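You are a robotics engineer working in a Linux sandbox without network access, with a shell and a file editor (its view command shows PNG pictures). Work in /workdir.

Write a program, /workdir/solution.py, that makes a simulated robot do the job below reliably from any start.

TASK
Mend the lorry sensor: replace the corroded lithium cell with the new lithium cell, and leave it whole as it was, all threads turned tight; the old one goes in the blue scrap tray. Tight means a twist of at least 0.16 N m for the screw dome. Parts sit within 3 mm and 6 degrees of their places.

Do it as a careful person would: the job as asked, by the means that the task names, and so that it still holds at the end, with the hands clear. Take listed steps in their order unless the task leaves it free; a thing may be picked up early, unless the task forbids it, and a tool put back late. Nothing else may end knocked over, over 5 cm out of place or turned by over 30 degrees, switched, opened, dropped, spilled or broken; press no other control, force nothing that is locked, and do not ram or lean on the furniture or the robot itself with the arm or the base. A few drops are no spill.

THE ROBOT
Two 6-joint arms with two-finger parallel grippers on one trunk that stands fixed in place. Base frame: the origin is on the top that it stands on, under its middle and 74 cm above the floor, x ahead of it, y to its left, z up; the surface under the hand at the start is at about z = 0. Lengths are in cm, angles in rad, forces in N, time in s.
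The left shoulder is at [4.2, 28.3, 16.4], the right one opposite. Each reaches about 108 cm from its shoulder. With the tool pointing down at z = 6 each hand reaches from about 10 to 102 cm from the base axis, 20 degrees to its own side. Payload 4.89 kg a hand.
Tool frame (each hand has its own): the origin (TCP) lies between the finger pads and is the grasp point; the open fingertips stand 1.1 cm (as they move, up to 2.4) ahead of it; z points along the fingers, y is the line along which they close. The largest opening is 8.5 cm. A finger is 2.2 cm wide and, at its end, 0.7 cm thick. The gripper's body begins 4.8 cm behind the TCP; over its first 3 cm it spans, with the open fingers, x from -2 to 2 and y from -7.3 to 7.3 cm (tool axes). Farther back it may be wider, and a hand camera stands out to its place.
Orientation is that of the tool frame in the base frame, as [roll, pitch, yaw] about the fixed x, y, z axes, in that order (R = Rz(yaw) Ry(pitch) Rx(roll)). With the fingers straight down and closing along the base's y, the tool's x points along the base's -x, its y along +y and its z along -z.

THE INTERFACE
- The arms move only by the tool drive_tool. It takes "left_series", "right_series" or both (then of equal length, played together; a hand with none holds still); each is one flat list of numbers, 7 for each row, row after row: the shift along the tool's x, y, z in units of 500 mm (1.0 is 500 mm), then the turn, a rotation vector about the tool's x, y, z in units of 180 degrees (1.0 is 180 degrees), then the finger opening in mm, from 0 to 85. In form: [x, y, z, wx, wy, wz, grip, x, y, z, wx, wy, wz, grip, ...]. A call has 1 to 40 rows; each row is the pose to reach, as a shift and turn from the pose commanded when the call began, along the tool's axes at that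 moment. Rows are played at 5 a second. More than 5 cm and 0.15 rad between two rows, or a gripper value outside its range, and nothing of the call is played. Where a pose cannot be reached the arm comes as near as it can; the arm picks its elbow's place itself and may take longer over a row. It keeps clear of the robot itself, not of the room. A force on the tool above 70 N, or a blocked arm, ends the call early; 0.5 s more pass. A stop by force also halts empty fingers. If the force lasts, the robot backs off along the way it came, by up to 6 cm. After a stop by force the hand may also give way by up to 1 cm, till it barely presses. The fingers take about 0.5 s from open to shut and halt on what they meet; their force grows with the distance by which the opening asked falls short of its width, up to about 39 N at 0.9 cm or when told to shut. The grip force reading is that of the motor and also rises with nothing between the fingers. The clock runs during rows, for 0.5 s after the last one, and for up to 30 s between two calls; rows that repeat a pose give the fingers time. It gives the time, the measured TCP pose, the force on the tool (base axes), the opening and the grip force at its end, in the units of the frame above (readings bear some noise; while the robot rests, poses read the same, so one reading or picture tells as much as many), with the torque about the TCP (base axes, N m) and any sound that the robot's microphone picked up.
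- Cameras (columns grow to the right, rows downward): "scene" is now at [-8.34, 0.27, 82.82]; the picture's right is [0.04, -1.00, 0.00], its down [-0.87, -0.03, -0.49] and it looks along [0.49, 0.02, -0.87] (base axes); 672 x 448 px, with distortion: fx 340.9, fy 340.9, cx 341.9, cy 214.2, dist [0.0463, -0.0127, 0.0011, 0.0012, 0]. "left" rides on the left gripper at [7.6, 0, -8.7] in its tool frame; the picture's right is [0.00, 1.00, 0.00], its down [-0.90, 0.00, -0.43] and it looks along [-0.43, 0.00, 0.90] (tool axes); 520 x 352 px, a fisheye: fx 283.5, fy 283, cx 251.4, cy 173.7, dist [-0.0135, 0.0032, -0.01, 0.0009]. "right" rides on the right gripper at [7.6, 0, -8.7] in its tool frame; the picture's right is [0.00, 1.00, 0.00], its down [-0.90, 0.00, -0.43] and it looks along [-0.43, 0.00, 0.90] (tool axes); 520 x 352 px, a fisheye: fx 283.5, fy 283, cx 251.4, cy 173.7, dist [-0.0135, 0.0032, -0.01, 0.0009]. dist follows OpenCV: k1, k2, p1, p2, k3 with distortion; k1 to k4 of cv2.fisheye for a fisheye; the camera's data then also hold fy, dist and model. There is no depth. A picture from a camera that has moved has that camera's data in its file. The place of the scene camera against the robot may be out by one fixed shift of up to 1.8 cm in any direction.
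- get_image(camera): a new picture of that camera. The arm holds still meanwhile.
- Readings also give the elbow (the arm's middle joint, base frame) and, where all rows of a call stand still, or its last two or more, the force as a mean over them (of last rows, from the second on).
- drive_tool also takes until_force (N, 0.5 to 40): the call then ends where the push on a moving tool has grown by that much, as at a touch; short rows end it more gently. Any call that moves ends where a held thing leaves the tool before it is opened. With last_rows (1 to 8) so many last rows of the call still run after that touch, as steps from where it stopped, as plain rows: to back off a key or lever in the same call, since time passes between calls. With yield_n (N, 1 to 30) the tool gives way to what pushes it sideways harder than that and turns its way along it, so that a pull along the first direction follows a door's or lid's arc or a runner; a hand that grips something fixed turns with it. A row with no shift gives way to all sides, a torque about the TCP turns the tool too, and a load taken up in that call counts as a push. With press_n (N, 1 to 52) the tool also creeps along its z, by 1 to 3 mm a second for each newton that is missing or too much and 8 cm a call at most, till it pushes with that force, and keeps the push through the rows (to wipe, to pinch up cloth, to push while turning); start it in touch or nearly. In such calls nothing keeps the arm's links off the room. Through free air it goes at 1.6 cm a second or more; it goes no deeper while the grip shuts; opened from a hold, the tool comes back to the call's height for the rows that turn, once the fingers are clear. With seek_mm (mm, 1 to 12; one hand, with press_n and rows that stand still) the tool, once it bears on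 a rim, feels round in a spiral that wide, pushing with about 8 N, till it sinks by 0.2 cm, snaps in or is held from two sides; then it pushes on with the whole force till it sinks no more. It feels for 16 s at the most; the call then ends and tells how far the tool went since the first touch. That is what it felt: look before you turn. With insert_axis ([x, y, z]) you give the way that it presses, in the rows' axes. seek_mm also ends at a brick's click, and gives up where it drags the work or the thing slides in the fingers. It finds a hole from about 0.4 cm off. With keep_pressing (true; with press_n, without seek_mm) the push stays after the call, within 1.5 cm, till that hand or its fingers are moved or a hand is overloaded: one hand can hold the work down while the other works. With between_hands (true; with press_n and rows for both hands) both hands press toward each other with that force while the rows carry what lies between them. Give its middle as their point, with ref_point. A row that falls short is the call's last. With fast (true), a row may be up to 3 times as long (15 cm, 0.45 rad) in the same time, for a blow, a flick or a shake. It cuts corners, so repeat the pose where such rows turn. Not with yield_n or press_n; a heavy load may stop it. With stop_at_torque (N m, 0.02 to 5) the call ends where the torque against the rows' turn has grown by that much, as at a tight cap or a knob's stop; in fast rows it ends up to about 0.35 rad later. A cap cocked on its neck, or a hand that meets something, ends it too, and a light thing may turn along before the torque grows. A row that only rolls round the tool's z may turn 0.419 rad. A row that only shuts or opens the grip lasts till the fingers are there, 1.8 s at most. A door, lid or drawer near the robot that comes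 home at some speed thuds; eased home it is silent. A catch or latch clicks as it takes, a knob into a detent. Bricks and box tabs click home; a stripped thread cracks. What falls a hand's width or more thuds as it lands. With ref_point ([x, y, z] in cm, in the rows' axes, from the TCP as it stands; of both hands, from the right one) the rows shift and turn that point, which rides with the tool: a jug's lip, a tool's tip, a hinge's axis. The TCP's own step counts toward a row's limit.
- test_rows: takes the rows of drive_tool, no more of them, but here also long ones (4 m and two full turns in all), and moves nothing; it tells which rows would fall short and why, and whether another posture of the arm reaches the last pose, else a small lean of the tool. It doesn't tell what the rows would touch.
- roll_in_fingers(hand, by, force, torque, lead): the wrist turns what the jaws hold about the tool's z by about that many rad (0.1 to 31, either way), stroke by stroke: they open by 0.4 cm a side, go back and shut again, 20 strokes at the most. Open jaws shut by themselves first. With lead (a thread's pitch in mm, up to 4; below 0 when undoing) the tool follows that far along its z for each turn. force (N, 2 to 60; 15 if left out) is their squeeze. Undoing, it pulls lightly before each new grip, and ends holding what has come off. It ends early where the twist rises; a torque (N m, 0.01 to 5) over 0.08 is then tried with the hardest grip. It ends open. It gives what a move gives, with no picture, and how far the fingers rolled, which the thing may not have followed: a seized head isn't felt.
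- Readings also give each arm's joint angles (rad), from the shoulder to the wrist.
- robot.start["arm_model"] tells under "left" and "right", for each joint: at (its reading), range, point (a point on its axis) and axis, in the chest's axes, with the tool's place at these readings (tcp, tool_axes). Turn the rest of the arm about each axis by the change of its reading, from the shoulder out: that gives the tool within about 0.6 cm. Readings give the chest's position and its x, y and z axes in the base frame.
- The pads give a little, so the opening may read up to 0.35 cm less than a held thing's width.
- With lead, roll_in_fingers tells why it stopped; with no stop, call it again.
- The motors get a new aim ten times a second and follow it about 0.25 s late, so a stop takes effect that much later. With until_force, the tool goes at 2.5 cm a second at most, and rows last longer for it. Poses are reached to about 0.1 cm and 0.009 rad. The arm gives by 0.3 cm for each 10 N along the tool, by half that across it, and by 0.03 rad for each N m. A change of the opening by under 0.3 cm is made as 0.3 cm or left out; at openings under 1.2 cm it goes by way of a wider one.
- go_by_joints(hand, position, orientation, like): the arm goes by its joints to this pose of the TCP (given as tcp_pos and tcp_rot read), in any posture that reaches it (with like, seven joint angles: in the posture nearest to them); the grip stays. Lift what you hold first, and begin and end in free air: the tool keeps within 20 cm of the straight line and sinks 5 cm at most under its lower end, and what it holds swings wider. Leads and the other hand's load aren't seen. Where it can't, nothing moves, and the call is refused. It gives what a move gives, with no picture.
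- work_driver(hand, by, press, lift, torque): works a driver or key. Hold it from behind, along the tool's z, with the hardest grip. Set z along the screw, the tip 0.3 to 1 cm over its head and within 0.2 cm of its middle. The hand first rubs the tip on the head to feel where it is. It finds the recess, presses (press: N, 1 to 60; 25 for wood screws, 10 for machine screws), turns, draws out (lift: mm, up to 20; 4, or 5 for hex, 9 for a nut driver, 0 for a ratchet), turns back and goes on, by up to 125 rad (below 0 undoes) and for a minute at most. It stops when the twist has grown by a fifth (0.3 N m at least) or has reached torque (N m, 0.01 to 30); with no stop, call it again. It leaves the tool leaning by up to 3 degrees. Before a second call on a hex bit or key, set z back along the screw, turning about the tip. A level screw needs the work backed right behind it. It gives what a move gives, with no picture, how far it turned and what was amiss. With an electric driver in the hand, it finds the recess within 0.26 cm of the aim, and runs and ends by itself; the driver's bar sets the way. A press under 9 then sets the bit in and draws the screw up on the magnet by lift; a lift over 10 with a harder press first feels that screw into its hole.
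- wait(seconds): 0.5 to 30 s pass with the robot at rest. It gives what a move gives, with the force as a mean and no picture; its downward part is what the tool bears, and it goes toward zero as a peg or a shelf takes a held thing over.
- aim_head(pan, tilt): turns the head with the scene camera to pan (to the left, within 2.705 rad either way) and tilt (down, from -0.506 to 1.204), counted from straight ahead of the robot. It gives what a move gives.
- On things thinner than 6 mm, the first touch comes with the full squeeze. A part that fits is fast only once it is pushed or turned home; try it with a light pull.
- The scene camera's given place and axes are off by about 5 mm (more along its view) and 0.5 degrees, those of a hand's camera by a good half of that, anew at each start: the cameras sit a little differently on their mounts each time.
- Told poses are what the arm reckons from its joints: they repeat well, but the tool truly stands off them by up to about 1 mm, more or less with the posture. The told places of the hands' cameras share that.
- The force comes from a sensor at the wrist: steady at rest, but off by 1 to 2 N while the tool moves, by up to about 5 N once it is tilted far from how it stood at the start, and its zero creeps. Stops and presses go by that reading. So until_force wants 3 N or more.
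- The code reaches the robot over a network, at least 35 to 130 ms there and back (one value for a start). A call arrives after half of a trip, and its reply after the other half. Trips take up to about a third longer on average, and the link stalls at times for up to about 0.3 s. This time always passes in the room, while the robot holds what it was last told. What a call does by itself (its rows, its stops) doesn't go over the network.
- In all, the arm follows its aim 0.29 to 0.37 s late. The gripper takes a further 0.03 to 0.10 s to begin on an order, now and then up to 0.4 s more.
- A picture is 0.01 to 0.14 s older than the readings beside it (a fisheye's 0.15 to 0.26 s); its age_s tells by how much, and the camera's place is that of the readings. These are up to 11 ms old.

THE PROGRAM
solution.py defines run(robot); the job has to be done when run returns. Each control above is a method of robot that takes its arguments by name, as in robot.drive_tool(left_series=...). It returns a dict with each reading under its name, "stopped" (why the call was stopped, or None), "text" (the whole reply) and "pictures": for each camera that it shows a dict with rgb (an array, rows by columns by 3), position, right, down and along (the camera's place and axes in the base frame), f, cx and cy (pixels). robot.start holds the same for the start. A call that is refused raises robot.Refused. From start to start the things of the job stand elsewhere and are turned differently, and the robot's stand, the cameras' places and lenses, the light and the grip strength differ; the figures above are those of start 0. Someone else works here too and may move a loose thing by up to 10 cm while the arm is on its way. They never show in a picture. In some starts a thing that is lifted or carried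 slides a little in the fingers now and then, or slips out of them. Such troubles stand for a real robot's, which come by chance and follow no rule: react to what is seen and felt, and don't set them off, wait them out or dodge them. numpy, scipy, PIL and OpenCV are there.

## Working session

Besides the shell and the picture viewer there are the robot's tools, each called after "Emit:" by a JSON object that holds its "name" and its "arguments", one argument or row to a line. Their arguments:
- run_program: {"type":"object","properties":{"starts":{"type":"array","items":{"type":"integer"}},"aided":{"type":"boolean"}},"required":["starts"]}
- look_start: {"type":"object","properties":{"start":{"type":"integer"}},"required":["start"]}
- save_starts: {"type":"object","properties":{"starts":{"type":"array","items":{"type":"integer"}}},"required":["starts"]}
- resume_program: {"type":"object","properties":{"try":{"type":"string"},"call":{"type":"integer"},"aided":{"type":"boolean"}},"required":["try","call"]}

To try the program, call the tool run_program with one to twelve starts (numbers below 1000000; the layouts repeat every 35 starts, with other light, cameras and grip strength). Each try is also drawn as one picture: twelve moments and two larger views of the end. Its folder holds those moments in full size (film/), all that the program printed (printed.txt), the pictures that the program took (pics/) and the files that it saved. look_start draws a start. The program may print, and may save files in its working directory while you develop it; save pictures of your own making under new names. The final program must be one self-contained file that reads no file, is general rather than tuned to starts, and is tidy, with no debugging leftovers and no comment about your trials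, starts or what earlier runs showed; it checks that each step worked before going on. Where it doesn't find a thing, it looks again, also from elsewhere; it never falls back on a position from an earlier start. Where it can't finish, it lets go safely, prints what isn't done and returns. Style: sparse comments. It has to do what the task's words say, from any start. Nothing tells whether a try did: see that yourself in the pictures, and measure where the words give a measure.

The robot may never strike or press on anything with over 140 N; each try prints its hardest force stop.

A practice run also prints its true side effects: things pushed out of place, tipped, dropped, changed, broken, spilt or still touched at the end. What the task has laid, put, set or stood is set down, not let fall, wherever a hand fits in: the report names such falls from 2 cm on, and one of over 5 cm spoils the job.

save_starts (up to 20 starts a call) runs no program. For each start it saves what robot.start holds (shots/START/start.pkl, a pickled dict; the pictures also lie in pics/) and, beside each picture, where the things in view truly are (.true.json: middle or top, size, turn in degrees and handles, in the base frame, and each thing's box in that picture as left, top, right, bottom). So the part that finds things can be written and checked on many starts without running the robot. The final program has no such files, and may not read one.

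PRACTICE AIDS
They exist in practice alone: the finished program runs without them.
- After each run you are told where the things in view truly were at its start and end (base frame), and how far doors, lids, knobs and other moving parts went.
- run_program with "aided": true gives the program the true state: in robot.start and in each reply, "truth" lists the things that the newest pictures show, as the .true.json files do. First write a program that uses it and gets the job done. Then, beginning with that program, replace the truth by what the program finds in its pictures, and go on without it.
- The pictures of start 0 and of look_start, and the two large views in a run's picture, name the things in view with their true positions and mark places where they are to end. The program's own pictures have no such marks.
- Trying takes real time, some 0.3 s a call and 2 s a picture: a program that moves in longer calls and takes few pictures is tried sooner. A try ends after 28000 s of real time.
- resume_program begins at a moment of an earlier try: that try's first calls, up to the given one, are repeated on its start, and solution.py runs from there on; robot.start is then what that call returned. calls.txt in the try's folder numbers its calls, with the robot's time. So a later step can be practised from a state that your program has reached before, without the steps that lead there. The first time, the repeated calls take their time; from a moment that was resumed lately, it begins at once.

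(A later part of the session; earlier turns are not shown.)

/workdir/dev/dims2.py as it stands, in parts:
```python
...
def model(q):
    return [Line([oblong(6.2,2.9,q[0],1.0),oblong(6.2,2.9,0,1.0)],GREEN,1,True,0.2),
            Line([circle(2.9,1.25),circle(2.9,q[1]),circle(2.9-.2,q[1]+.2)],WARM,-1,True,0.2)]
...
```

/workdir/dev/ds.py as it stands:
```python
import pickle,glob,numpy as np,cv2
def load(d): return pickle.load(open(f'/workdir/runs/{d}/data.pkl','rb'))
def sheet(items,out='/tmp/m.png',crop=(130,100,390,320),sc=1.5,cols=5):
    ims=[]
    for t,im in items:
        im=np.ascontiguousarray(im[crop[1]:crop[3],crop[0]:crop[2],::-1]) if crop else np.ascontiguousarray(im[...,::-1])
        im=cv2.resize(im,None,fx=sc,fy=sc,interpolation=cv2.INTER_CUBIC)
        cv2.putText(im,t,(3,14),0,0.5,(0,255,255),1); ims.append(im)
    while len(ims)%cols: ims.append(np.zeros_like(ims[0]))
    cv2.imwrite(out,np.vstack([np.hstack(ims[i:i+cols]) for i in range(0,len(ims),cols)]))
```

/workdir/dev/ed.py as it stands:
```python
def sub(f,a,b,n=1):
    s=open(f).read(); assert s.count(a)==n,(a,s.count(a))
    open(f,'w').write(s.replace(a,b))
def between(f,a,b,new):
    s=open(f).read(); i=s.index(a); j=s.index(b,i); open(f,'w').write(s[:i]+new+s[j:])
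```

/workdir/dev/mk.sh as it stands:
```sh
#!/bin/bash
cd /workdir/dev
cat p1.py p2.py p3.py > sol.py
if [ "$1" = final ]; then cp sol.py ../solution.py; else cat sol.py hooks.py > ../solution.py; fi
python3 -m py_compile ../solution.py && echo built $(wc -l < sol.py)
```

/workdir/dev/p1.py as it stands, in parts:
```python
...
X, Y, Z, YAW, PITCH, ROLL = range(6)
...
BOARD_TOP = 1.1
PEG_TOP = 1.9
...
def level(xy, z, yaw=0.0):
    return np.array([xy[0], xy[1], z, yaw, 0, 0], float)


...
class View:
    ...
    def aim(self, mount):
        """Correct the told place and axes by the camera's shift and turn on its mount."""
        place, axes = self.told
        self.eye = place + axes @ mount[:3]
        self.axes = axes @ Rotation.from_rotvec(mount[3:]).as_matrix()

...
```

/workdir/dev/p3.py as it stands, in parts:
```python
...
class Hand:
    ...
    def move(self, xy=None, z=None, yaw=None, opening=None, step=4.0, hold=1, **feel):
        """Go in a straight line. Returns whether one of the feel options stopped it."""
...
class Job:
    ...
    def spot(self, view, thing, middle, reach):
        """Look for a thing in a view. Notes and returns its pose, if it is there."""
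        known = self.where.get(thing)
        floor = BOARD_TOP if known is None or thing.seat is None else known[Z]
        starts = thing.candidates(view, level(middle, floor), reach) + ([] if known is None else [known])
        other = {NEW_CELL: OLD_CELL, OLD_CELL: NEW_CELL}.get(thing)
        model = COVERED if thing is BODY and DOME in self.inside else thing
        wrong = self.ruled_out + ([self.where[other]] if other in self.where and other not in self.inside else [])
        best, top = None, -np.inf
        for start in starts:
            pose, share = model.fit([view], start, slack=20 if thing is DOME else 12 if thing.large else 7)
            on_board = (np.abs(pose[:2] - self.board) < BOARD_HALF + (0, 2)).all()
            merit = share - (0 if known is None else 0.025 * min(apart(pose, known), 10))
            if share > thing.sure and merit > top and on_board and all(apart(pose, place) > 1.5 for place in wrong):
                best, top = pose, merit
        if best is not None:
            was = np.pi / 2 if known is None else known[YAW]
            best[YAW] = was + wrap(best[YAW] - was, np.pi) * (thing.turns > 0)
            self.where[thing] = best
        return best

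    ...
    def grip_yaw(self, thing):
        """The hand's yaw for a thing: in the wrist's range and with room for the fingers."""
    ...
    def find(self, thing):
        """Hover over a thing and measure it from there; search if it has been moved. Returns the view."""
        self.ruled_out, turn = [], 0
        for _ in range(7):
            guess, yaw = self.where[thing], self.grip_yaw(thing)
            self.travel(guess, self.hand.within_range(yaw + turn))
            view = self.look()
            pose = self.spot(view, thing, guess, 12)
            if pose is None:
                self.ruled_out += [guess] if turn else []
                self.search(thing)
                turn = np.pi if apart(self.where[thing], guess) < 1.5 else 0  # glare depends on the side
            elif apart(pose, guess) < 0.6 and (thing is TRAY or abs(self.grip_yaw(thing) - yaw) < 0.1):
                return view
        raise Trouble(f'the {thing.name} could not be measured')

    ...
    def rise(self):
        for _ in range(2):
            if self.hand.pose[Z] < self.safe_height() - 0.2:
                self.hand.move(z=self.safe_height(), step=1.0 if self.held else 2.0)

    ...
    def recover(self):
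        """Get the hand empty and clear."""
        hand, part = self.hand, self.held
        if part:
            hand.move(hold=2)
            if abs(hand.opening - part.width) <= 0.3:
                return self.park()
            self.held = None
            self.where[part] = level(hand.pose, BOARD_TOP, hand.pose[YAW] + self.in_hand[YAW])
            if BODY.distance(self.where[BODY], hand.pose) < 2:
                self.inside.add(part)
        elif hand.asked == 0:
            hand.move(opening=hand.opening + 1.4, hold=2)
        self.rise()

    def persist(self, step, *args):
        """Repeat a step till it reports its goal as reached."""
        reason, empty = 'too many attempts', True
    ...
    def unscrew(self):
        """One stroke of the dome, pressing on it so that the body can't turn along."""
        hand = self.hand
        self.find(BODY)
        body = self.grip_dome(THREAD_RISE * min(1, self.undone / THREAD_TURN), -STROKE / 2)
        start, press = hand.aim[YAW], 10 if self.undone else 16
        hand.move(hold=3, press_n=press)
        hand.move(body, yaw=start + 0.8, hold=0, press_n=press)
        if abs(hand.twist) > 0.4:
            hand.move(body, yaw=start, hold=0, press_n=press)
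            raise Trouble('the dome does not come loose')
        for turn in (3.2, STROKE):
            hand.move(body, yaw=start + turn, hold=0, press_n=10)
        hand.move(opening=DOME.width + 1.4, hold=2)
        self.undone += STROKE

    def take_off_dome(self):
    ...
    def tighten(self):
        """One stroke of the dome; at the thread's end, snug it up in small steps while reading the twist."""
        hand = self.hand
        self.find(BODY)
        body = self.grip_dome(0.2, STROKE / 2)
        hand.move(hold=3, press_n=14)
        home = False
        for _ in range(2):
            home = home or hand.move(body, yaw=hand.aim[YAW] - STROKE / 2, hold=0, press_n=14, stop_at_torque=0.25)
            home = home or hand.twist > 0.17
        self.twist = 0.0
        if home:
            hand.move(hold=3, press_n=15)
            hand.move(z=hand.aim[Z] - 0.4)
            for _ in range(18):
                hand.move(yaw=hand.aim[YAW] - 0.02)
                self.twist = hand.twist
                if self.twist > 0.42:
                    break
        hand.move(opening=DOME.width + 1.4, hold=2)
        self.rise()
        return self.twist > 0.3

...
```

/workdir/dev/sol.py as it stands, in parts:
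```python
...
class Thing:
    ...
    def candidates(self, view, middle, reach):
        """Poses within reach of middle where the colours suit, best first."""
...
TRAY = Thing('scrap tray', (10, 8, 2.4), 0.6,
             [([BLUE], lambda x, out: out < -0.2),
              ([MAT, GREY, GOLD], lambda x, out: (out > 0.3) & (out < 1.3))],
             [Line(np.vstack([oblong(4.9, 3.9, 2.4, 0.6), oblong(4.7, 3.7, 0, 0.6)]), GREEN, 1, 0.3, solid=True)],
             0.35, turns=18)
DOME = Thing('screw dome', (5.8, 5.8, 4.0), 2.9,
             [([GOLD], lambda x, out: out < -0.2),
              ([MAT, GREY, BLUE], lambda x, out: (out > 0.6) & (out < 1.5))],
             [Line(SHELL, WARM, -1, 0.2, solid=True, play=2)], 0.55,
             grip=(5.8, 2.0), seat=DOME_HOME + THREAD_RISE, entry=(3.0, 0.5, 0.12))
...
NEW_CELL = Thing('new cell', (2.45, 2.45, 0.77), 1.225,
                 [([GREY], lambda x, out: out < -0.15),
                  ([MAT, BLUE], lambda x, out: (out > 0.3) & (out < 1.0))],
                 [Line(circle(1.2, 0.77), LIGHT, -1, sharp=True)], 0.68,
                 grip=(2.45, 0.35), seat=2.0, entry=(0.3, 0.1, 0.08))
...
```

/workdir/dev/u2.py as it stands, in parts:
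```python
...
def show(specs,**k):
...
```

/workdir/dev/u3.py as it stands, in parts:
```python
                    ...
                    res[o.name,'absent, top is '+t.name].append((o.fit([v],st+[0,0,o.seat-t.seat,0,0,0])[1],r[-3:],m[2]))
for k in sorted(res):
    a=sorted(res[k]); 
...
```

Emit:
{"name": "run_program", "arguments": {
  "starts": [212,213,214,215,216,217,218,219,220,221,222,223],
  "aided": true
}}

```text
start 212: the program ran to its end; ended at 458 s after 309 calls; force stops 0; side effects: none; picture: runs/026_start212/film.png
truly, at the start (base frame, cm): lorry sensor body middle [37.2, 7.7, 3.2], turned -47.0 degrees; new lithium cell middle [39.0, -6.0, 2.3], turned -90.0 degrees; screw dome middle [37.2, 7.7, 4.4], turned -47.0 degrees; blue scrap tray top [29.3, -5.7, 1.5], turned -99.0 degrees; lorry sensor leaflet middle [59.8, 9.0, 13.3], turned -90.0 degrees; green parts board middle [33.0, 9.0, 1.0], turned -90.0 degrees; scrap tray middle [29.3, -5.7, 2.3], turned -99.0 degrees
truly, at the end (base frame, cm): lorry sensor body middle [37.2, 7.9, 3.2], turned -54.0 degrees; new lithium cell middle [37.2, 7.9, 3.5], turned -60.0 degrees; screw dome middle [37.2, 7.9, 4.4], turned -65.0 degrees; corroded lithium cell middle [29.3, -5.8, 1.9], turned -46.0 degrees; blue scrap tray top [29.3, -5.7, 1.5], turned -99.0 degrees; scrap tray middle [29.3, -5.7, 2.3], turned -99.0 degrees; green parts board middle [33.0, 9.0, 1.0], turned -90.0 degrees; lorry sensor leaflet middle [59.8, 9.0, 13.3], turned -90.0 degrees
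The sensor is mended, its dome tightened to 0.39 N m; the corroded cell is in the tray.
t=458 pics 64

start 213: the program ran to its end; ended at 455 s after 292 calls; force stops 0; side effects: none; picture: runs/026_start213/film.png
truly, at the start (base frame, cm): lorry sensor body middle [30.5, 3.1, 3.2], turned -105.0 degrees; new lithium cell middle [39.0, -16.0, 2.3], turned -90.0 degrees; screw dome middle [30.5, 3.1, 4.4], turned -105.0 degrees; blue scrap tray top [31.0, -27.0, 1.5], turned -90.0 degrees; lorry sensor leaflet middle [59.8, -1.0, 13.3], turned -90.0 degrees; scrap tray middle [31.0, -27.0, 2.3], turned -90.0 degrees; green parts board middle [33.0, -1.0, 1.0], turned -90.0 degrees
truly, at the end (base frame, cm): lorry sensor body middle [30.6, 3.1, 3.2], turned -103.0 degrees; new lithium cell middle [30.6, 3.2, 3.5], turned -103.0 degrees; screw dome middle [30.6, 3.1, 4.4], turned -103.0 degrees; corroded lithium cell middle [31.0, -27.1, 1.9], turned -104.0 degrees; blue scrap tray top [31.0, -27.0, 1.5], turned -90.0 degrees; scrap tray middle [31.0, -27.0, 2.3], turned -90.0 degrees; green parts board middle [33.0, -1.0, 1.0], turned -90.0 degrees; lorry sensor leaflet middle [59.8, -1.0, 13.3], turned -90.0 degrees
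The sensor is mended, its dome tightened to 0.46 N m; the corroded cell is in the tray.
t=454 pics 63

start 214: the program ran to its end; ended at 490 s after 298 calls; force stops 0; side effects: none; picture: runs/026_start214/film.png
truly, at the start (base frame, cm): lorry sensor body middle [37.7, 13.2, 3.2], turned -103.0 degrees; new lithium cell middle [39.0, -6.0, 2.3], turned -90.0 degrees; screw dome middle [37.7, 13.2, 4.4], turned -103.0 degrees; blue scrap tray top [29.2, -1.2, 1.5], turned 151.0 degrees; lorry sensor leaflet middle [60.0, 8.5, 13.3], turned -90.0 degrees; scrap tray middle [29.2, -1.2, 2.3], turned 151.0 degrees; green parts board middle [33.0, 9.0, 1.0], turned -90.0 degrees
truly, at the end (base frame, cm): lorry sensor body middle [37.8, 13.1, 3.2], turned -101.0 degrees; new lithium cell middle [37.8, 13.1, 3.5], turned -101.0 degrees; screw dome middle [37.8, 13.1, 4.4], turned -100.0 degrees; corroded lithium cell middle [29.1, -1.3, 1.9], turned -103.0 degrees; blue scrap tray top [29.2, -1.2, 1.5], turned 151.0 degrees; scrap tray middle [29.2, -1.2, 2.3], turned 151.0 degrees; green parts board middle [33.0, 9.0, 1.0], turned -90.0 degrees; lorry sensor leaflet middle [60.0, 8.5, 13.3], turned -90.0 degrees
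The sensor is mended, its dome tightened to 0.43 N m; the corroded cell is in the tray.
t=490 pics 63

start 215: the program ran to its end; ended at 488 s after 309 calls; force stops 0; side effects: none; picture: runs/026_start215/film.png
truly, at the start (base frame, cm): lorry sensor body middle [36.7, 6.8, 3.2], turned -134.0 degrees; new lithium cell middle [39.0, -11.0, 2.3], turned -90.0 degrees; screw dome middle [36.7, 6.8, 4.4], turned -134.0 degrees; blue scrap tray top [31.0, -22.0, 1.5], turned -90.0 degrees; lorry sensor leaflet middle [59.8, 4.0, 13.3], turned -90.0 degrees; scrap tray middle [31.0, -22.0, 2.3], turned -90.0 degrees; green parts board middle [33.0, 4.0, 1.0], turned -90.0 degrees
truly, at the end (base frame, cm): lorry sensor body middle [36.9, 6.7, 3.2], turned -132.0 degrees; new lithium cell middle [36.9, 6.6, 3.5], turned -126.0 degrees; screw dome middle [36.9, 6.7, 4.4], turned -131.0 degrees; corroded lithium cell middle [30.9, -22.0, 1.9], turned -134.0 degrees; blue scrap tray top [31.0, -22.0, 1.5], turned -90.0 degrees; scrap tray middle [31.0, -22.0, 2.3], turned -90.0 degrees; green parts board middle [33.0, 4.0, 1.0], turned -90.0 degrees; lorry sensor leaflet middle [59.8, 4.0, 13.3], turned -90.0 degrees
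t=315 TROUBLE the radio board has slid in the fingers
The sensor is mended, its dome tightened to 0.63 N m; the corroded cell is in the tray.
t=488 pics 68

start 216: the program ran to its end; ended at 459 s after 297 calls; force stops 0; side effects: none; picture: runs/026_start216/film.png
truly, at the start (base frame, cm): lorry sensor body middle [25.6, 9.0, 3.2], turned -71.0 degrees; new lithium cell middle [37.7, -6.9, 2.3], turned -89.0 degrees; screw dome middle [25.6, 9.0, 4.4], turned -71.0 degrees; blue scrap tray top [29.9, -18.1, 1.5], turned -89.0 degrees; lorry sensor leaflet middle [59.8, 9.0, 13.3], turned -90.0 degrees; green parts board middle [31.5, 8.0, 1.0], turned -89.0 degrees; scrap tray middle [29.9, -18.1, 2.3], turned -89.0 degrees
truly, at the end (base frame, cm): lorry sensor body middle [25.8, 9.2, 3.2], turned -68.0 degrees; new lithium cell middle [25.8, 9.2, 3.5], turned -67.0 degrees; screw dome middle [25.8, 9.2, 4.4], turned -67.0 degrees; corroded lithium cell middle [30.0, -18.1, 1.9], turned -71.0 degrees; blue scrap tray top [30.0, -18.1, 1.5], turned -89.0 degrees; scrap tray middle [30.0, -18.1, 2.3], turned -89.0 degrees; green parts board middle [31.5, 8.0, 1.0], turned -89.0 degrees; lorry sensor leaflet middle [59.8, 9.0, 13.3], turned -90.0 degrees
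t=154 TROUBLE stopped in row 5 (right hand): the held thing left the tool; the commanded pose is now the measured one
The sensor is mended, its dome tightened to 0.49 N m; the corroded cell is in the tray.
t=459 pics 65

start 217: the program ran to its end; ended at 464 s after 292 calls; force stops 0; side effects: none; picture: runs/026_start217/film.png
truly, at the start (base frame, cm): lorry sensor body middle [26.4, 1.7, 3.2], turned -91.0 degrees; new lithium cell middle [37.0, -3.6, 2.3], turned -89.0 degrees; screw dome middle [26.4, 1.7, 4.4], turned -91.0 degrees; blue scrap tray top [29.2, -14.8, 1.5], turned -89.0 degrees; lorry sensor leaflet middle [59.5, 16.0, 13.3], turned -89.0 degrees; scrap tray middle [29.2, -14.8, 2.3], turned -89.0 degrees
truly, at the end (base frame, cm): lorry sensor body middle [26.5, 1.9, 3.2], turned -88.0 degrees; new lithium cell middle [26.5, 1.9, 3.5], turned -87.0 degrees; screw dome middle [26.5, 1.9, 4.4], turned -87.0 degrees; corroded lithium cell middle [29.1, -14.8, 1.9], turned -90.0 degrees; blue scrap tray top [29.2, -14.7, 1.5], turned -89.0 degrees; scrap tray middle [29.2, -14.7, 2.3], turned -89.0 degrees; green parts board middle [30.8, 11.3, 1.0], turned -89.0 degrees; lorry sensor leaflet middle [59.5, 16.0, 13.3], turned -89.0 degrees
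The sensor is mended, its dome tightened to 0.68 N m; the corroded cell is in the tray.
t=464 pics 63

start 218: the program ran to its end; ended at 461 s after 296 calls; force stops 0; side effects: none; picture: runs/026_start218/film.png
truly, at the start (base frame, cm): lorry sensor body middle [40.1, 11.3, 3.2], turned -90.0 degrees; new lithium cell middle [37.0, -4.1, 2.3], turned -90.0 degrees; screw dome middle [40.1, 11.3, 4.4], turned -90.0 degrees; blue scrap tray top [29.1, -15.1, 1.5], turned -90.0 degrees; lorry sensor leaflet middle [59.8, 9.0, 13.3], turned -90.0 degrees; scrap tray middle [29.1, -15.1, 2.3], turned -90.0 degrees; green parts board middle [30.9, 10.9, 1.0], turned -90.0 degrees
truly, at the end (base frame, cm): lorry sensor body middle [40.2, 11.4, 3.2], turned -87.0 degrees; new lithium cell middle [40.1, 11.4, 3.5], turned -87.0 degrees; screw dome middle [40.2, 11.4, 4.4], turned -85.0 degrees; corroded lithium cell middle [29.0, -15.2, 1.9], turned -89.0 degrees; blue scrap tray top [29.1, -15.1, 1.5], turned -90.0 degrees; scrap tray middle [29.1, -15.1, 2.3], turned -90.0 degrees; green parts board middle [30.9, 10.9, 1.0], turned -90.0 degrees; lorry sensor leaflet middle [59.8, 9.0, 13.3], turned -90.0 degrees
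The sensor is mended, its dome tightened to 0.44 N m; the corroded cell is in the tray.
t=461 pics 64

start 219: the program ran to its end; ended at 457 s after 291 calls; force stops 0; side effects: none; picture: runs/026_start219/film.png
truly, at the start (base frame, cm): lorry sensor body middle [40.2, 8.1, 3.2], turned -74.0 degrees; new lithium cell middle [37.2, -3.8, 2.3], turned -90.0 degrees; screw dome middle [40.2, 8.1, 4.4], turned -74.0 degrees; blue scrap tray top [29.3, -14.8, 1.5], turned -90.0 degrees; lorry sensor leaflet middle [59.3, 9.3, 13.3], turned -90.0 degrees
truly, at the end (base frame, cm): lorry sensor body middle [40.6, 8.1, 3.2], turned -73.0 degrees; new lithium cell middle [40.6, 8.1, 3.5], turned -73.0 degrees; screw dome middle [40.6, 8.1, 4.4], turned -71.0 degrees; corroded lithium cell middle [29.2, -14.9, 1.9], turned -74.0 degrees; blue scrap tray top [29.3, -14.8, 1.5], turned -90.0 degrees; scrap tray middle [29.3, -14.8, 2.3], turned -90.0 degrees; green parts board middle [31.2, 11.2, 1.0], turned -90.0 degrees; lorry sensor leaflet middle [59.3, 9.3, 13.3], turned -90.0 degrees
The sensor is mended, its dome tightened to 0.47 N m; the corroded cell is in the tray.
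t=457 pics 63

start 220: the program ran to its end; ended at 461 s after 291 calls; force stops 0; side effects: none; picture: runs/026_start220/film.png
truly, at the start (base frame, cm): lorry sensor body middle [42.3, 5.4, 3.2], turned -114.0 degrees; new lithium cell middle [39.0, -6.0, 2.3], turned -90.0 degrees; screw dome middle [42.3, 5.4, 4.4], turned -114.0 degrees; blue scrap tray top [29.4, -0.5, 1.5], turned 150.0 degrees; lorry sensor leaflet middle [59.8, 9.0, 13.3], turned -90.0 degrees; green parts board middle [33.0, 9.0, 1.0], turned -90.0 degrees; scrap tray middle [29.4, -0.5, 2.3], turned 150.0 degrees
truly, at the end (base frame, cm): lorry sensor body middle [42.4, 5.6, 3.2], turned -112.0 degrees; new lithium cell middle [42.4, 5.6, 3.5], turned -112.0 degrees; screw dome middle [42.4, 5.6, 4.4], turned -110.0 degrees; corroded lithium cell middle [29.2, -0.6, 1.9], turned -114.0 degrees; blue scrap tray top [29.4, -0.5, 1.5], turned 150.0 degrees; scrap tray middle [29.4, -0.5, 2.3], turned 150.0 degrees; green parts board middle [33.0, 9.0, 1.0], turned -90.0 degrees; lorry sensor leaflet middle [59.8, 9.0, 13.3], turned -90.0 degrees
The sensor is mended, its dome tightened to 0.43 N m; the corroded cell is in the tray.
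t=462 pics 62

start 221: the program ran to its end; ended at 494 s after 300 calls; force stops 0; side effects: none; picture: runs/026_start221/film.png
truly, at the start (base frame, cm): lorry sensor body middle [25.2, 2.2, 3.2], turned -49.0 degrees; new lithium cell middle [37.5, -3.1, 2.3], turned -91.0 degrees; screw dome middle [25.2, 2.2, 4.4], turned -49.0 degrees; blue scrap tray top [29.2, -13.9, 1.5], turned -91.0 degrees; lorry sensor leaflet middle [59.8, 9.0, 13.3], turned -90.0 degrees; green parts board middle [31.8, 12.1, 1.0], turned -91.0 degrees; scrap tray middle [29.2, -13.9, 2.3], turned -91.0 degrees
truly, at the end (base frame, cm): lorry sensor body middle [25.0, 2.3, 3.2], turned -47.0 degrees; new lithium cell middle [25.0, 2.3, 3.5], turned -48.0 degrees; screw dome middle [25.0, 2.3, 4.4], turned -45.0 degrees; corroded lithium cell middle [29.1, -13.9, 1.9], turned -48.0 degrees; blue scrap tray top [29.2, -13.8, 1.5], turned -91.0 degrees; scrap tray middle [29.2, -13.8, 2.3], turned -91.0 degrees; green parts board middle [31.8, 12.1, 1.0], turned -91.0 degrees; lorry sensor leaflet middle [59.8, 9.0, 13.3], turned -90.0 degrees
The sensor is mended, its dome tightened to 0.51 N m; the corroded cell is in the tray.
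t=494 pics 64

start 222: the program ran to its end; ended at 380 s after 295 calls; force stops 0; side effects: none; picture: runs/026_start222/film.png
truly, at the start (base frame, cm): lorry sensor body middle [40.4, 8.3, 3.2], turned -95.0 degrees; new lithium cell middle [37.7, -5.0, 2.3], turned -90.0 degrees; screw dome middle [40.4, 8.3, 4.4], turned -95.0 degrees; blue scrap tray top [29.8, -16.1, 1.5], turned -90.0 degrees; lorry sensor leaflet middle [59.8, 9.0, 13.3], turned -90.0 degrees; scrap tray middle [29.8, -16.1, 2.3], turned -90.0 degrees; green parts board middle [31.6, 9.9, 1.0], turned -90.0 degrees
truly, at the end (base frame, cm): lorry sensor body middle [40.4, 8.3, 3.2], turned -94.0 degrees; new lithium cell middle [37.7, -5.0, 2.3], turned -90.0 degrees; cell clamp middle [32.9, 17.3, 1.5], turned -94.0 degrees; round radio board middle [31.5, -1.1, 1.6], turned -95.0 degrees; screw dome middle [31.5, 8.3, 3.2], turned -174.0 degrees; corroded lithium cell middle [29.9, -16.2, 1.9], turned -94.0 degrees; blue scrap tray top [29.8, -16.1, 1.5], turned -90.0 degrees; scrap tray middle [29.8, -16.1, 2.3], turned -90.0 degrees; green parts board middle [31.6, 9.9, 1.0], turned -90.0 degrees; lorry sensor leaflet middle [59.8, 9.0, 13.3], turned -90.0 degrees
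t=245 TROUBLE the new cell could not be measured
t=272 TROUBLE not found: new cell
t=287 TROUBLE the new cell could not be measured
Stopped: the new cell could not be measured. Not done: put in the new cell; put back the cell clamp; put back the radio board; put on the dome; tighten the dome; check the dome; check the tray.
t=380 pics 105

start 223: the program ran to its end; ended at 470 s after 299 calls; force stops 0; side effects: none; picture: runs/026_start223/film.png
truly, at the start (base frame, cm): lorry sensor body middle [26.6, 10.4, 3.2], turned -96.0 degrees; new lithium cell middle [39.0, -6.0, 2.3], turned -90.0 degrees; screw dome middle [26.6, 10.4, 4.4], turned -96.0 degrees; blue scrap tray top [29.1, -4.9, 1.5], turned -118.0 degrees; lorry sensor leaflet middle [59.8, 9.0, 13.3], turned -90.0 degrees; scrap tray middle [29.1, -4.9, 2.3], turned -118.0 degrees; green parts board middle [33.0, 9.0, 1.0], turned -90.0 degrees
truly, at the end (base frame, cm): lorry sensor body middle [26.7, 10.6, 3.2], turned -94.0 degrees; new lithium cell middle [26.7, 10.6, 3.5], turned -94.0 degrees; screw dome middle [26.7, 10.6, 4.4], turned -93.0 degrees; corroded lithium cell middle [29.1, -5.1, 1.9], turned -95.0 degrees; blue scrap tray top [29.1, -4.9, 1.5], turned -118.0 degrees; scrap tray middle [29.1, -4.9, 2.3], turned -118.0 degrees; green parts board middle [33.0, 9.0, 1.0], turned -90.0 degrees; lorry sensor leaflet middle [59.8, 9.0, 13.3], turned -90.0 degrees
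The sensor is mended, its dome tightened to 0.61 N m; the corroded cell is in the tray.
t=470 pics 63
```

```bash
cd /workdir/runs/026_start222; head -12 log.txt | cut -c1-150; awk '$1>205 && $1<275' log.txt | cut -c1-150; cd /workdir/dev; python3 - <<'E'
import ds,re
from u2 import *
D=ds.load('026_start222')
show([('026_start222',n,NEW_CELL,(37.7,-5,1.9)) for n in (0,31,32,33,34,35,36,37,38)],crop=(60,40,460,320),sc=1.1,cols=3)
E
```

```text
   5.8  > survey [sensor body,scrap tray,new cell]
   8.3   = spot view0 sensor body [31.5   9.75] 43 -> [39.98  8.38  1.1   1.49]
   8.3       shares 1.00 0.64 0.53 0.67 0.52
   8.3   = spot view0 scrap tray [31.5   9.75] 43 -> [ 29.54 -15.95   1.1    1.59]
   8.3       shares 0.80
   8.3   = spot view0 new cell [31.5   9.75] 43 -> [37.65 -5.29  1.1   1.57]
   8.3       shares 0.88 0.43 0.43
   8.3  > calibrate
  31.1     fit closed sensor [view1,view2,view3,view4,view5,view6,view7] [39.98  8.38  1.1   1.49] -> [40.36  8.34  1.1   1.49] 0.84
  31.1  > unscrew
  38.0    = spot view8 sensor body [40.36  8.34  1.1   1.49] 12 -> [40.35  8.31  1.1   1.49]
  38.0        shares 1.00 0.50 0.98
 206.6        #129  [40.4, 8.22, 5.83] y1.50 F [0.3, -0.8, 0.3] M 0.0 op 2.45  
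 206.6    = grip corroded cell [40.42  8.32  3.1   1.5 ] 1.50 0.35 -> -0.10
 206.6      fit corroded cell [view26] [40.41  8.32  3.1   1.5 ] -> [40.39  8.28  3.1   1.5 ] 0.78
 208.4       #131  [40.42, 8.2, 6.5] y1.50 F [0.2, -0.1, -1.2] M 0.0 op 2.45  
 209.5    = weigh -> 0.90
 211.0       #133  [40.42, 8.27, 8.59] y1.50 F [0.4, -0.2, -0.6] M 0.0 op 2.45  
 214.7       #134  [29.6, -16.12, 8.71] y1.50 F [0.5, -0.3, -0.6] M 0.0 op 2.45  
 214.7    = spot view27 scrap tray [ 29.54 -15.95   1.1    1.59] 12 -> [ 29.79 -16.13   1.1    1.58]
 214.7        shares 0.46 0.53
 214.7   = find scrap tray -> view27
 214.7   > set_down [ 29.79 -16.13   1.1    1.58] 1.50
 216.0       #136  [29.84, -16.27, 8.7] y1.50 F [0.0, 0.0, -0.4] M 0.01 op 2.45  
 218.1       #137 {'until_force': 5} [29.84, -16.31, 5.25] y1.50 F [0.4, -0.3, -0.3] M 0.02 op 2.45  
 220.9       #138 {'until_force': 4} [29.85, -16.28, 4.22] y1.50 F [0.0, -0.3, 1.0] M 0.01 op 2.45 stopped in row 11 (right hand): TOUCH's line, 
 220.9    > release
 224.0  > scrap
 224.0   > locate corroded cell
 225.1     = spot view28 corroded cell [ 29.86 -16.18   1.5    1.5 ] 12 -> [ 29.87 -16.17   1.5    1.5 ]
 225.1         shares 0.92 0.92
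 225.1    = find corroded cell -> view28
 226.5      fit corroded cell [view28,view29] [ 29.87 -16.17   1.5    1.5 ] -> [ 29.88 -16.12   1.39   1.5 ] 0.89
 226.5      fit corroded cell [view28,view29] [ 29.88 -16.12   1.5    1.5 ] -> [ 29.87 -16.16   1.5    1.5 ] 0.82
 230.1    = spot view30 scrap tray [ 29.79 -16.13   1.1    1.58] 12 -> [ 29.85 -16.07   1.1    1.59]
 230.1        shares 0.76 0.75
 230.1   = find scrap tray -> view30
 230.1  > put_in new cell
 230.1   > locate new cell
 233.8     = spot view31 new cell [37.65 -5.29  1.1   1.57] 12 -> [37.7  -4.67  1.1   1.57]
 233.8         shares 0.92 0.45
 235.6     = spot view32 new cell [37.7  -4.67  1.1   1.57] 12 -> [37.9  -4.73  1.1   1.57]
 235.6         shares 0.95 0.95
 237.5     = spot view33 new cell [37.9  -4.73  1.1   1.57] 12 -> [37.69 -4.7   1.1   1.57]
 237.5         shares 0.89 0.46 0.41 0.92
 239.3     = spot view34 new cell [37.69 -4.7   1.1   1.57] 12 -> [37.87 -4.75  1.1   1.57]
 239.3         shares 0.71 0.71
 241.1     = spot view35 new cell [37.87 -4.75  1.1   1.57] 12 -> [37.69 -4.7   1.1   1.57]
 241.1         shares 0.87 0.52 0.92
 242.9     = spot view36 new cell [37.69 -4.7   1.1   1.57] 12 -> [37.89 -4.71  1.1   1.57]
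 242.9         shares 0.95 0.49 0.41 0.92
 244.8     = spot view37 new cell [37.89 -4.71  1.1   1.57] 12 -> [37.71 -4.69  1.1   1.57]
 244.8         shares 0.81 0.45 0.89
 244.8     !! TROUBLE the new cell could not be measured [37.96 -4.8   9.37  1.58] 
 244.8  > recover
 244.8  > put_in new cell
 244.8   > locate new cell
 246.7     = spot view38 new cell [37.71 -4.69  1.1   1.57] 12 -> None
 246.7         shares 0.67 0.52 0.67
 246.7     > search new cell
 248.1      = spot view39 new cell [37.71 -4.69  1.1   1.57] 14 -> [38.09 -4.86  1.1   1.57]
 248.1          shares 0.57 0.61 0.71
 253.3     = spot view40 new cell [38.09 -4.86  1.1   1.57] 12 -> None
 253.3         shares 0.44 0.63
 253.3     > search new cell
 254.8      = spot view41 new cell [38.09 -4.86  1.1   1.57] 14 -> None
 254.8          shares 0.49 0.51 0.56
 256.2      = spot view42 new cell [38.09 -4.86  1.1   1.57] 14 -> None
 256.2          shares 0.88 0.84
 256.2      > survey [new cell]
 259.9       = spot view43 new cell [31.5   9.75] 43 -> None
 259.9           shares 0.99 0.97
 262.1       = spot view44 new cell [31.5   9.75] 43 -> None
 262.1           shares 0.96 0.68 0.97
 264.7       = spot view45 new cell [31.5   9.75] 43 -> None
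 264.7           shares 0.88 0.61 0.44 0.91
 267.4       = spot view46 new cell [31.5   9.75] 43 -> None
 267.4           shares 0.97 0.48 0.99
 270.1       = spot view47 new cell [31.5   9.75] 43 -> None
 270.1           shares 0.84 0.42 0.80
 272.3       = spot view48 new cell [31.5   9.75] 43 -> None
 272.3           shares 0.44 0.41 0.55 1.00
 272.3       !! TROUBLE not found: new cell [25.47  6.59 21.12  0.  ] 
 272.3  > recover
 272.3  > put_in new cell
 272.3   > locate new cell
026_start222 0 [37.37 -4.92  1.9   0.  ] 0.92
026_start222 31 [37.71 -5.06  1.9   0.  ] 0.95
026_start222 32 [37.74 -5.05  1.9   0.  ] 0.91
026_start222 33 [37.72 -5.07  1.9   0.  ] 0.92
026_start222 34 [37.72 -5.08  1.9   0.  ] 0.95
026_start222 35 [37.71 -5.07  1.9   0.  ] 0.95
026_start222 36 [37.73 -5.05  1.9   0.  ] 0.97
026_start222 37 [37.74 -5.05  1.9   0.  ] 0.95
026_start222 38 [37.74 -5.05  1.9   0.  ] 0.93
```

View /tmp/m.png

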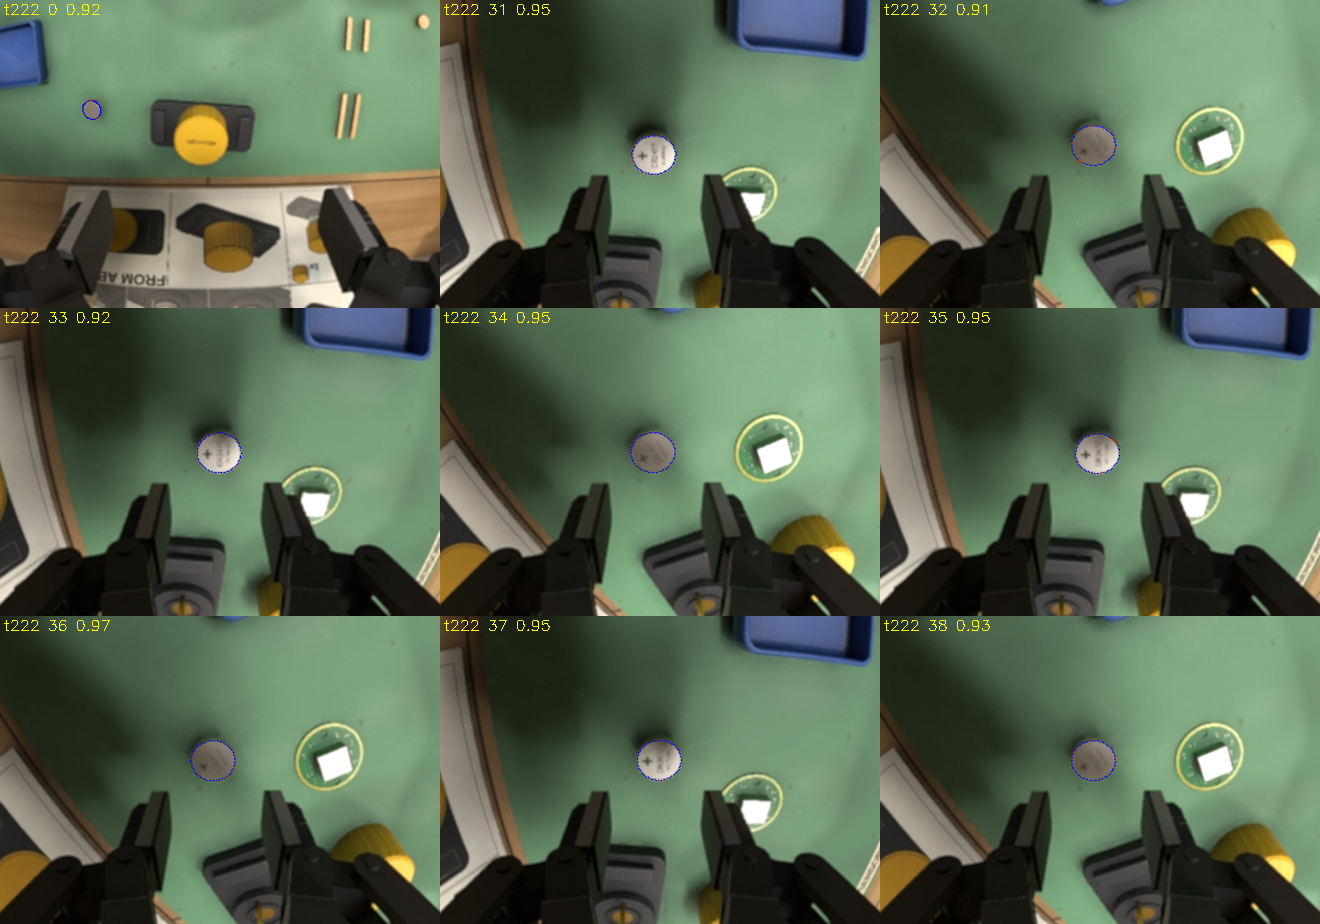

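```bash
cd /workdir/runs; grep -n "> tighten" 026_start212/log.txt; awk '$1>385' 026_start212/log.txt | grep '#' | cut -c1-150 | tail -42 | head -36; echo; awk '$1>148 && $1<175' 026_start216/log.txt | cut -c1-170; cd ../dev; python3 - <<'E'
import ds
for r in ('026_start212',):
    D=ds.load(r); last=None; out=[]
    for d in D:
        t=d['truth']
        if not t or 'screw dome' not in t or 'lorry sensor body' not in t: continue
        a,b=t['screw dome'],t['lorry sensor body']
        s=(round((a['yaw']-b['yaw']+180)%360-180), a['foot_top_z'][0], b['yaw'])
        if s!=last: out.append('%d@%.1f(b%d)'%s)
        last=s
    print(out)
E
```

```text
300: 352.6  > tighten
312: 378.9  > tighten
 392.3       #264 {'until_force': 6} [37.12, 7.62, 6.85] y3.57 F [0.2, -0.3, 0.5] M 0.0 op 7.24  
 393.7       #265 {'until_force': 6} [37.09, 7.73, 6.42] y3.58 F [0.2, -0.1, 0.6] M -0.01 op 7.24  
 397.5       #268  [37.07, 7.73, 6.46] y3.58 F [-0.2, -0.2, 0.1] M 0.02 op 5.81  
 398.9      #269 {'press_n': 14} [37.09, 7.74, 6.44] y3.58 F [-3.0, -3.4, 14.6] M 0.01 op 5.81  
 404.0      #270 {'press_n': 14, 'stop_at_torque': 0.25} [37.21, 7.81, 6.37] y0.78 F [0.3, 0.1, 14.2] M 0.01 op 5.81  
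 406.4      #271 {'press_n': 14, 'stop_at_torque': 0.25} [37.23, 7.72, 6.31] y-0.20 F [0.2, -0.1, 0.0] M -0.08 op 5.81 stopped in row 9 (right hand): 
 407.9      #272 {'press_n': 15} [37.27, 7.74, 6.11] y-0.20 F [-1.4, -3.1, 12.4] M -0.06 op 5.81  
 409.1      #273  [37.29, 7.73, 5.8] y-0.20 F [-2.1, -3.5, 14.2] M -0.06 op 5.81  
 410.2      #274  [37.29, 7.74, 5.8] y-0.20 F [-0.1, -3.5, 14.1] M 0.25 op 5.81  
 411.3      #275  [37.3, 7.75, 5.8] y-0.22 F [-0.3, -3.7, 13.9] M 0.33 op 5.81  
 412.3      #276  [37.32, 7.75, 5.77] y-0.24 F [0.5, -2.9, 13.9] M 0.32 op 5.81  
 413.4      #277  [37.31, 7.76, 5.75] y-0.25 F [0.1, -3.4, 13.8] M 0.42 op 5.75  
 414.4      #278  [37.31, 7.77, 5.7] y-0.28 F [0.7, -3.0, 11.5] M 0.4 op 5.75  
 415.5      #279  [37.31, 7.78, 5.67] y-0.30 F [0.2, -3.1, 11.2] M 0.24 op 5.75  
 416.5      #280  [37.33, 7.79, 5.66] y-0.32 F [0.6, -2.9, 11.5] M 0.36 op 5.75  
 417.6      #281  [37.32, 7.79, 5.65] y-0.34 F [0.6, -2.8, 11.3] M 0.36 op 5.75  
 418.6      #282  [37.32, 7.8, 5.62] y-0.36 F [0.5, -2.5, 10.9] M 0.36 op 5.75  
 419.7      #283  [37.31, 7.8, 5.62] y-0.38 F [0.4, 0.8, 8.8] M 0.39 op 5.75  
 420.7      #284  [37.32, 7.83, 5.61] y-0.40 F [0.0, 0.8, 8.2] M 0.33 op 5.72  
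 421.8      #285  [37.31, 7.79, 5.61] y-0.42 F [1.0, -0.1, 8.7] M 0.38 op 5.72  
 422.8      #286  [37.32, 7.84, 5.61] y-0.44 F [0.9, -0.3, 8.8] M 0.37 op 5.72  
 423.9      #287  [37.32, 7.78, 5.58] y-0.46 F [0.9, 0.5, 8.7] M 0.38 op 5.72  
 424.9      #288  [37.33, 7.81, 5.58] y-0.48 F [-0.2, 0.7, 8.3] M 0.32 op 5.72  
 426.0      #289  [37.34, 7.79, 5.58] y-0.50 F [0.8, 0.3, 7.9] M 0.4 op 5.72  
 427.0      #290  [37.33, 7.76, 5.58] y-0.52 F [0.8, 0.1, 8.7] M 0.37 op 5.72  
 428.1      #291  [37.33, 7.78, 5.58] y-0.54 F [0.9, -1.6, 9.1] M 0.39 op 5.72  

 148.1    = weigh -> 0.60
 149.1       #87  [25.74, 8.98, 8.54] y1.91 F [0.4, -0.2, -1.8] M -0.03 op 2.0  
 149.1   > park
 151.4       #88  [29.05, -3.04, 8.66] y1.91 F [0.3, 0.5, -0.6] M 0.01 op 2.0  
 151.4    > set_down [29.  -3.   1.1] 1.10
 152.6        #90  [29.04, -3.03, 8.66] y1.91 F [0.2, 0.3, -0.5] M 0.01 op 2.0  
 153.8        #91 {'until_force': 5} [29.07, -3.06, 6.76] y1.91 F [0.4, -0.3, -0.2] M 0.0 op 0.0 stopped in row 5 (right hand): the held thing left the tool; the comma 
 153.8     !! TROUBLE stopped in row 5 (right hand): the held thing left the tool; the commanded pose is now the measured one [29.07 -3.06  6.76  1.91] 
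 153.8  > recover
 155.1      #92  [29.06, -3.06, 6.77] y1.91 F [0.6, 0.2, -0.3] M 0.01 op 0.0  
 156.3      #93  [29.04, -3.05, 9.51] y1.91 F [0.5, -0.3, -1.3] M -0.02 op 0.0  
 156.3  > take_out radio board
 156.3   > locate radio board
 157.4        #94  [29.05, -3.04, 9.51] y1.91 F [0.3, 0.1, -1.3] M -0.01 op 0.0  
 157.4     = spot view18 radio board [29.06 -3.06  1.1   1.91] 12 -> [28.82 -3.03  1.1   2.12]
 157.4         shares 0.64 0.69 0.67 0.87 0.86 0.93 0.88
 159.1        #96  [28.81, -3.05, 9.49] y2.12 F [0.1, -0.6, -0.2] M -0.01 op 0.0  
 159.1     = spot view19 radio board [28.82 -3.03  1.1   2.12] 12 -> [28.79 -3.06  1.1   2.12]
 159.1         shares 0.65 0.69 0.64 0.83 0.80 0.91 0.78
 159.1    = find radio board -> view19
 160.7       #98  [33.93, 0.05, 9.51] y2.12 F [-0.2, -0.6, -0.4] M 0.0 op 0.0  
 160.7      fit radio board [view19,view20] [28.79 -3.06  1.1   2.12] -> [28.77 -3.02  1.    2.1 ] 0.96
 160.7      fit radio board [view19,view20] [28.77 -3.02  1.1   2.1 ] -> [28.81 -3.05  1.1   2.1 ] 0.91
 160.7  > take_out cell clamp
 160.7   > locate cell clamp
 162.5        #100  [25.66, 8.96, 9.56] y1.91 F [0.6, -0.4, 0.1] M -0.01 op 0.0  
 162.5     = spot view21 sensor body [25.74  8.99  1.1   1.91] 12 -> [25.74  8.95  1.1   1.91]
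 162.5         shares 0.83 0.84
 162.5    = find sensor body -> view21
 162.5      fit cell clamp [view21] [25.74  8.95  3.9   1.91] -> [25.75  8.95  3.9   1.9 ] 0.52
 168.1       #102  [25.71, 8.96, 9.48] y-0.98 F [0.4, 0.1, -1.1] M -0.01 op 0.0  
 169.4       #103  [25.71, 8.96, 9.47] y-1.23 F [0.4, -0.3, -0.9] M 0.0 op 0.0  
 169.4      fit cell clamp [view22] [25.74  8.95  3.9   1.91] -> [25.73  9.07  3.9   1.92] 0.54
 169.4   > pick cell clamp [25.73  9.07  3.9   1.92]
['0@2.3(b-47)', '-49@2.5(b-47)', '-90@2.6(b-46)', '-91@2.6(b-46)', '-91@6.2(b-46)', '-91@1.1(b-46)', '169@6.2(b-46)', '169@2.6(b-46)', '-150@2.4(b-47)', '-11@2.3(b-54)']
```

```bash
cd /workdir/dev; python3 - <<'E'
from ed import *
sub('p3.py','''        starts = thing.candidates(view, level(middle, floor), reach) + ([] if known is None else [known])
''','''        floors = (BOARD_TOP, PEG_TOP) if thing is NEW_CELL else (floor,)
        starts = [start for z in floors for start in thing.candidates(view, level(middle, z), reach)]
''')
sub('p3.py','''        for start in starts:
            pose, share = model.fit''','''        for start in starts + ([] if known is None else [known]):
            pose, share = model.fit''')
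sub('p3.py','''        for _ in range(7):
            guess, yaw''','''        for attempt in range(7):
            guess, yaw''')
sub('p3.py','''(thing is TRAY or abs(self.grip_yaw(thing) - yaw) < 0.1)''','''(attempt > 1 or thing is TRAY or abs(self.grip_yaw(thing) - yaw) < 0.1)''')
sub('p3.py','''                self.inside.add(part)
        elif hand.asked == 0:
            hand.move(opening=hand.opening + 1.4, hold=2)
        self.rise()
''','''                self.inside.add(part)
        elif hand.asked == 0:
            hand.move(opening=hand.opening + 1.4, hold=2)
        self.rise()
        if hand.asked < 2.5:
            hand.move(opening=4.0, hold=2)
''')
between('p3.py','''            for _ in range(18):''','''        hand.move(opening=DOME.width + 1.4, hold=2)
        self.rise()
        return self.twist''','''            firm = 0
            for _ in range(18):
                hand.move(yaw=hand.aim[YAW] - 0.02)
                self.twist = hand.twist
                firm += self.twist > 0.3
                if self.twist > 0.42 or firm > 3:
                    break
''')
E
./mk.sh; sed -i 's/^for k in sorted(res):/for k in sorted(res):/' u3.py; time python3 u3.py 021 022 025 026
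```

```text
built 956
('cell clamp', 'absent, top is new cell') 27 min  med 0.25 max 0.32
('cell clamp', 'absent, top is radio board') 55 min  med 0.27 max 0.37
('cell clamp', 'absent, top is screw dome') 55 min  med 0.09 max 0.25
('cell clamp', 'held') 84 min ['0.47 203/22', '0.52 216/21'] med 0.75 max 0.96
('cell clamp', 'seat') 54 min ['0.64 200/43', '0.65 201/21'] med 0.74 max 0.88
('corroded cell', 'absent, top is cell clamp') 54 min  med 0.49 max 0.63
('corroded cell', 'absent, top is new cell') 27 min  med 0.83 max 0.95
('corroded cell', 'absent, top is radio board') 55 min  med 0.21 max 0.32
('corroded cell', 'absent, top is screw dome') 55 min  med 0.00 max 0.17
('corroded cell', 'held') 56 min ['0.62 212/26', '0.63 221/26'] med 0.84 max 0.97
('new cell', 'absent, top is cell clamp') 54 min  med 0.52 max 0.77
('new cell', 'absent, top is radio board') 55 min  med 0.33 max 0.48
('new cell', 'absent, top is screw dome') 55 min  med 0.27 max 0.45
('new cell', 'held') 55 min ['0.49 202/34', '0.62 216/38'] med 0.86 max 1.00
('new cell', 'seat') 27 min ['0.87 131/36', '0.88 126/37'] med 0.92 max 0.99
('radio board', 'absent, top is cell clamp') 54 min  med 0.10 max 0.22
('radio board', 'absent, top is new cell') 27 min  med 0.06 max 0.14
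('radio board', 'absent, top is screw dome') 55 min  med 0.10 max 0.17
('radio board', 'held') 86 min ['0.63 215/47', '0.75 202/51'] med 0.96 max 1.00
('radio board', 'seat') 55 min ['0.78 203/50', '0.81 203/16'] med 0.92 max 1.00
('screw dome', 'absent, top is cell clamp') 54 min  med 0.00 max 0.15
('screw dome', 'absent, top is new cell') 27 min  med 0.00 max 0.15
('screw dome', 'absent, top is radio board') 55 min  med 0.00 max 0.13
('screw dome', 'held') 82 min ['0.88 150/54', '0.88 219/54'] med 0.99 max 1.00
('screw dome', 'seat') 55 min ['0.84 131/55', '0.84 222/10'] med 0.93 max 1.00
real	0m25.355s
user	0m24.783s
sys	0m0.426s
```

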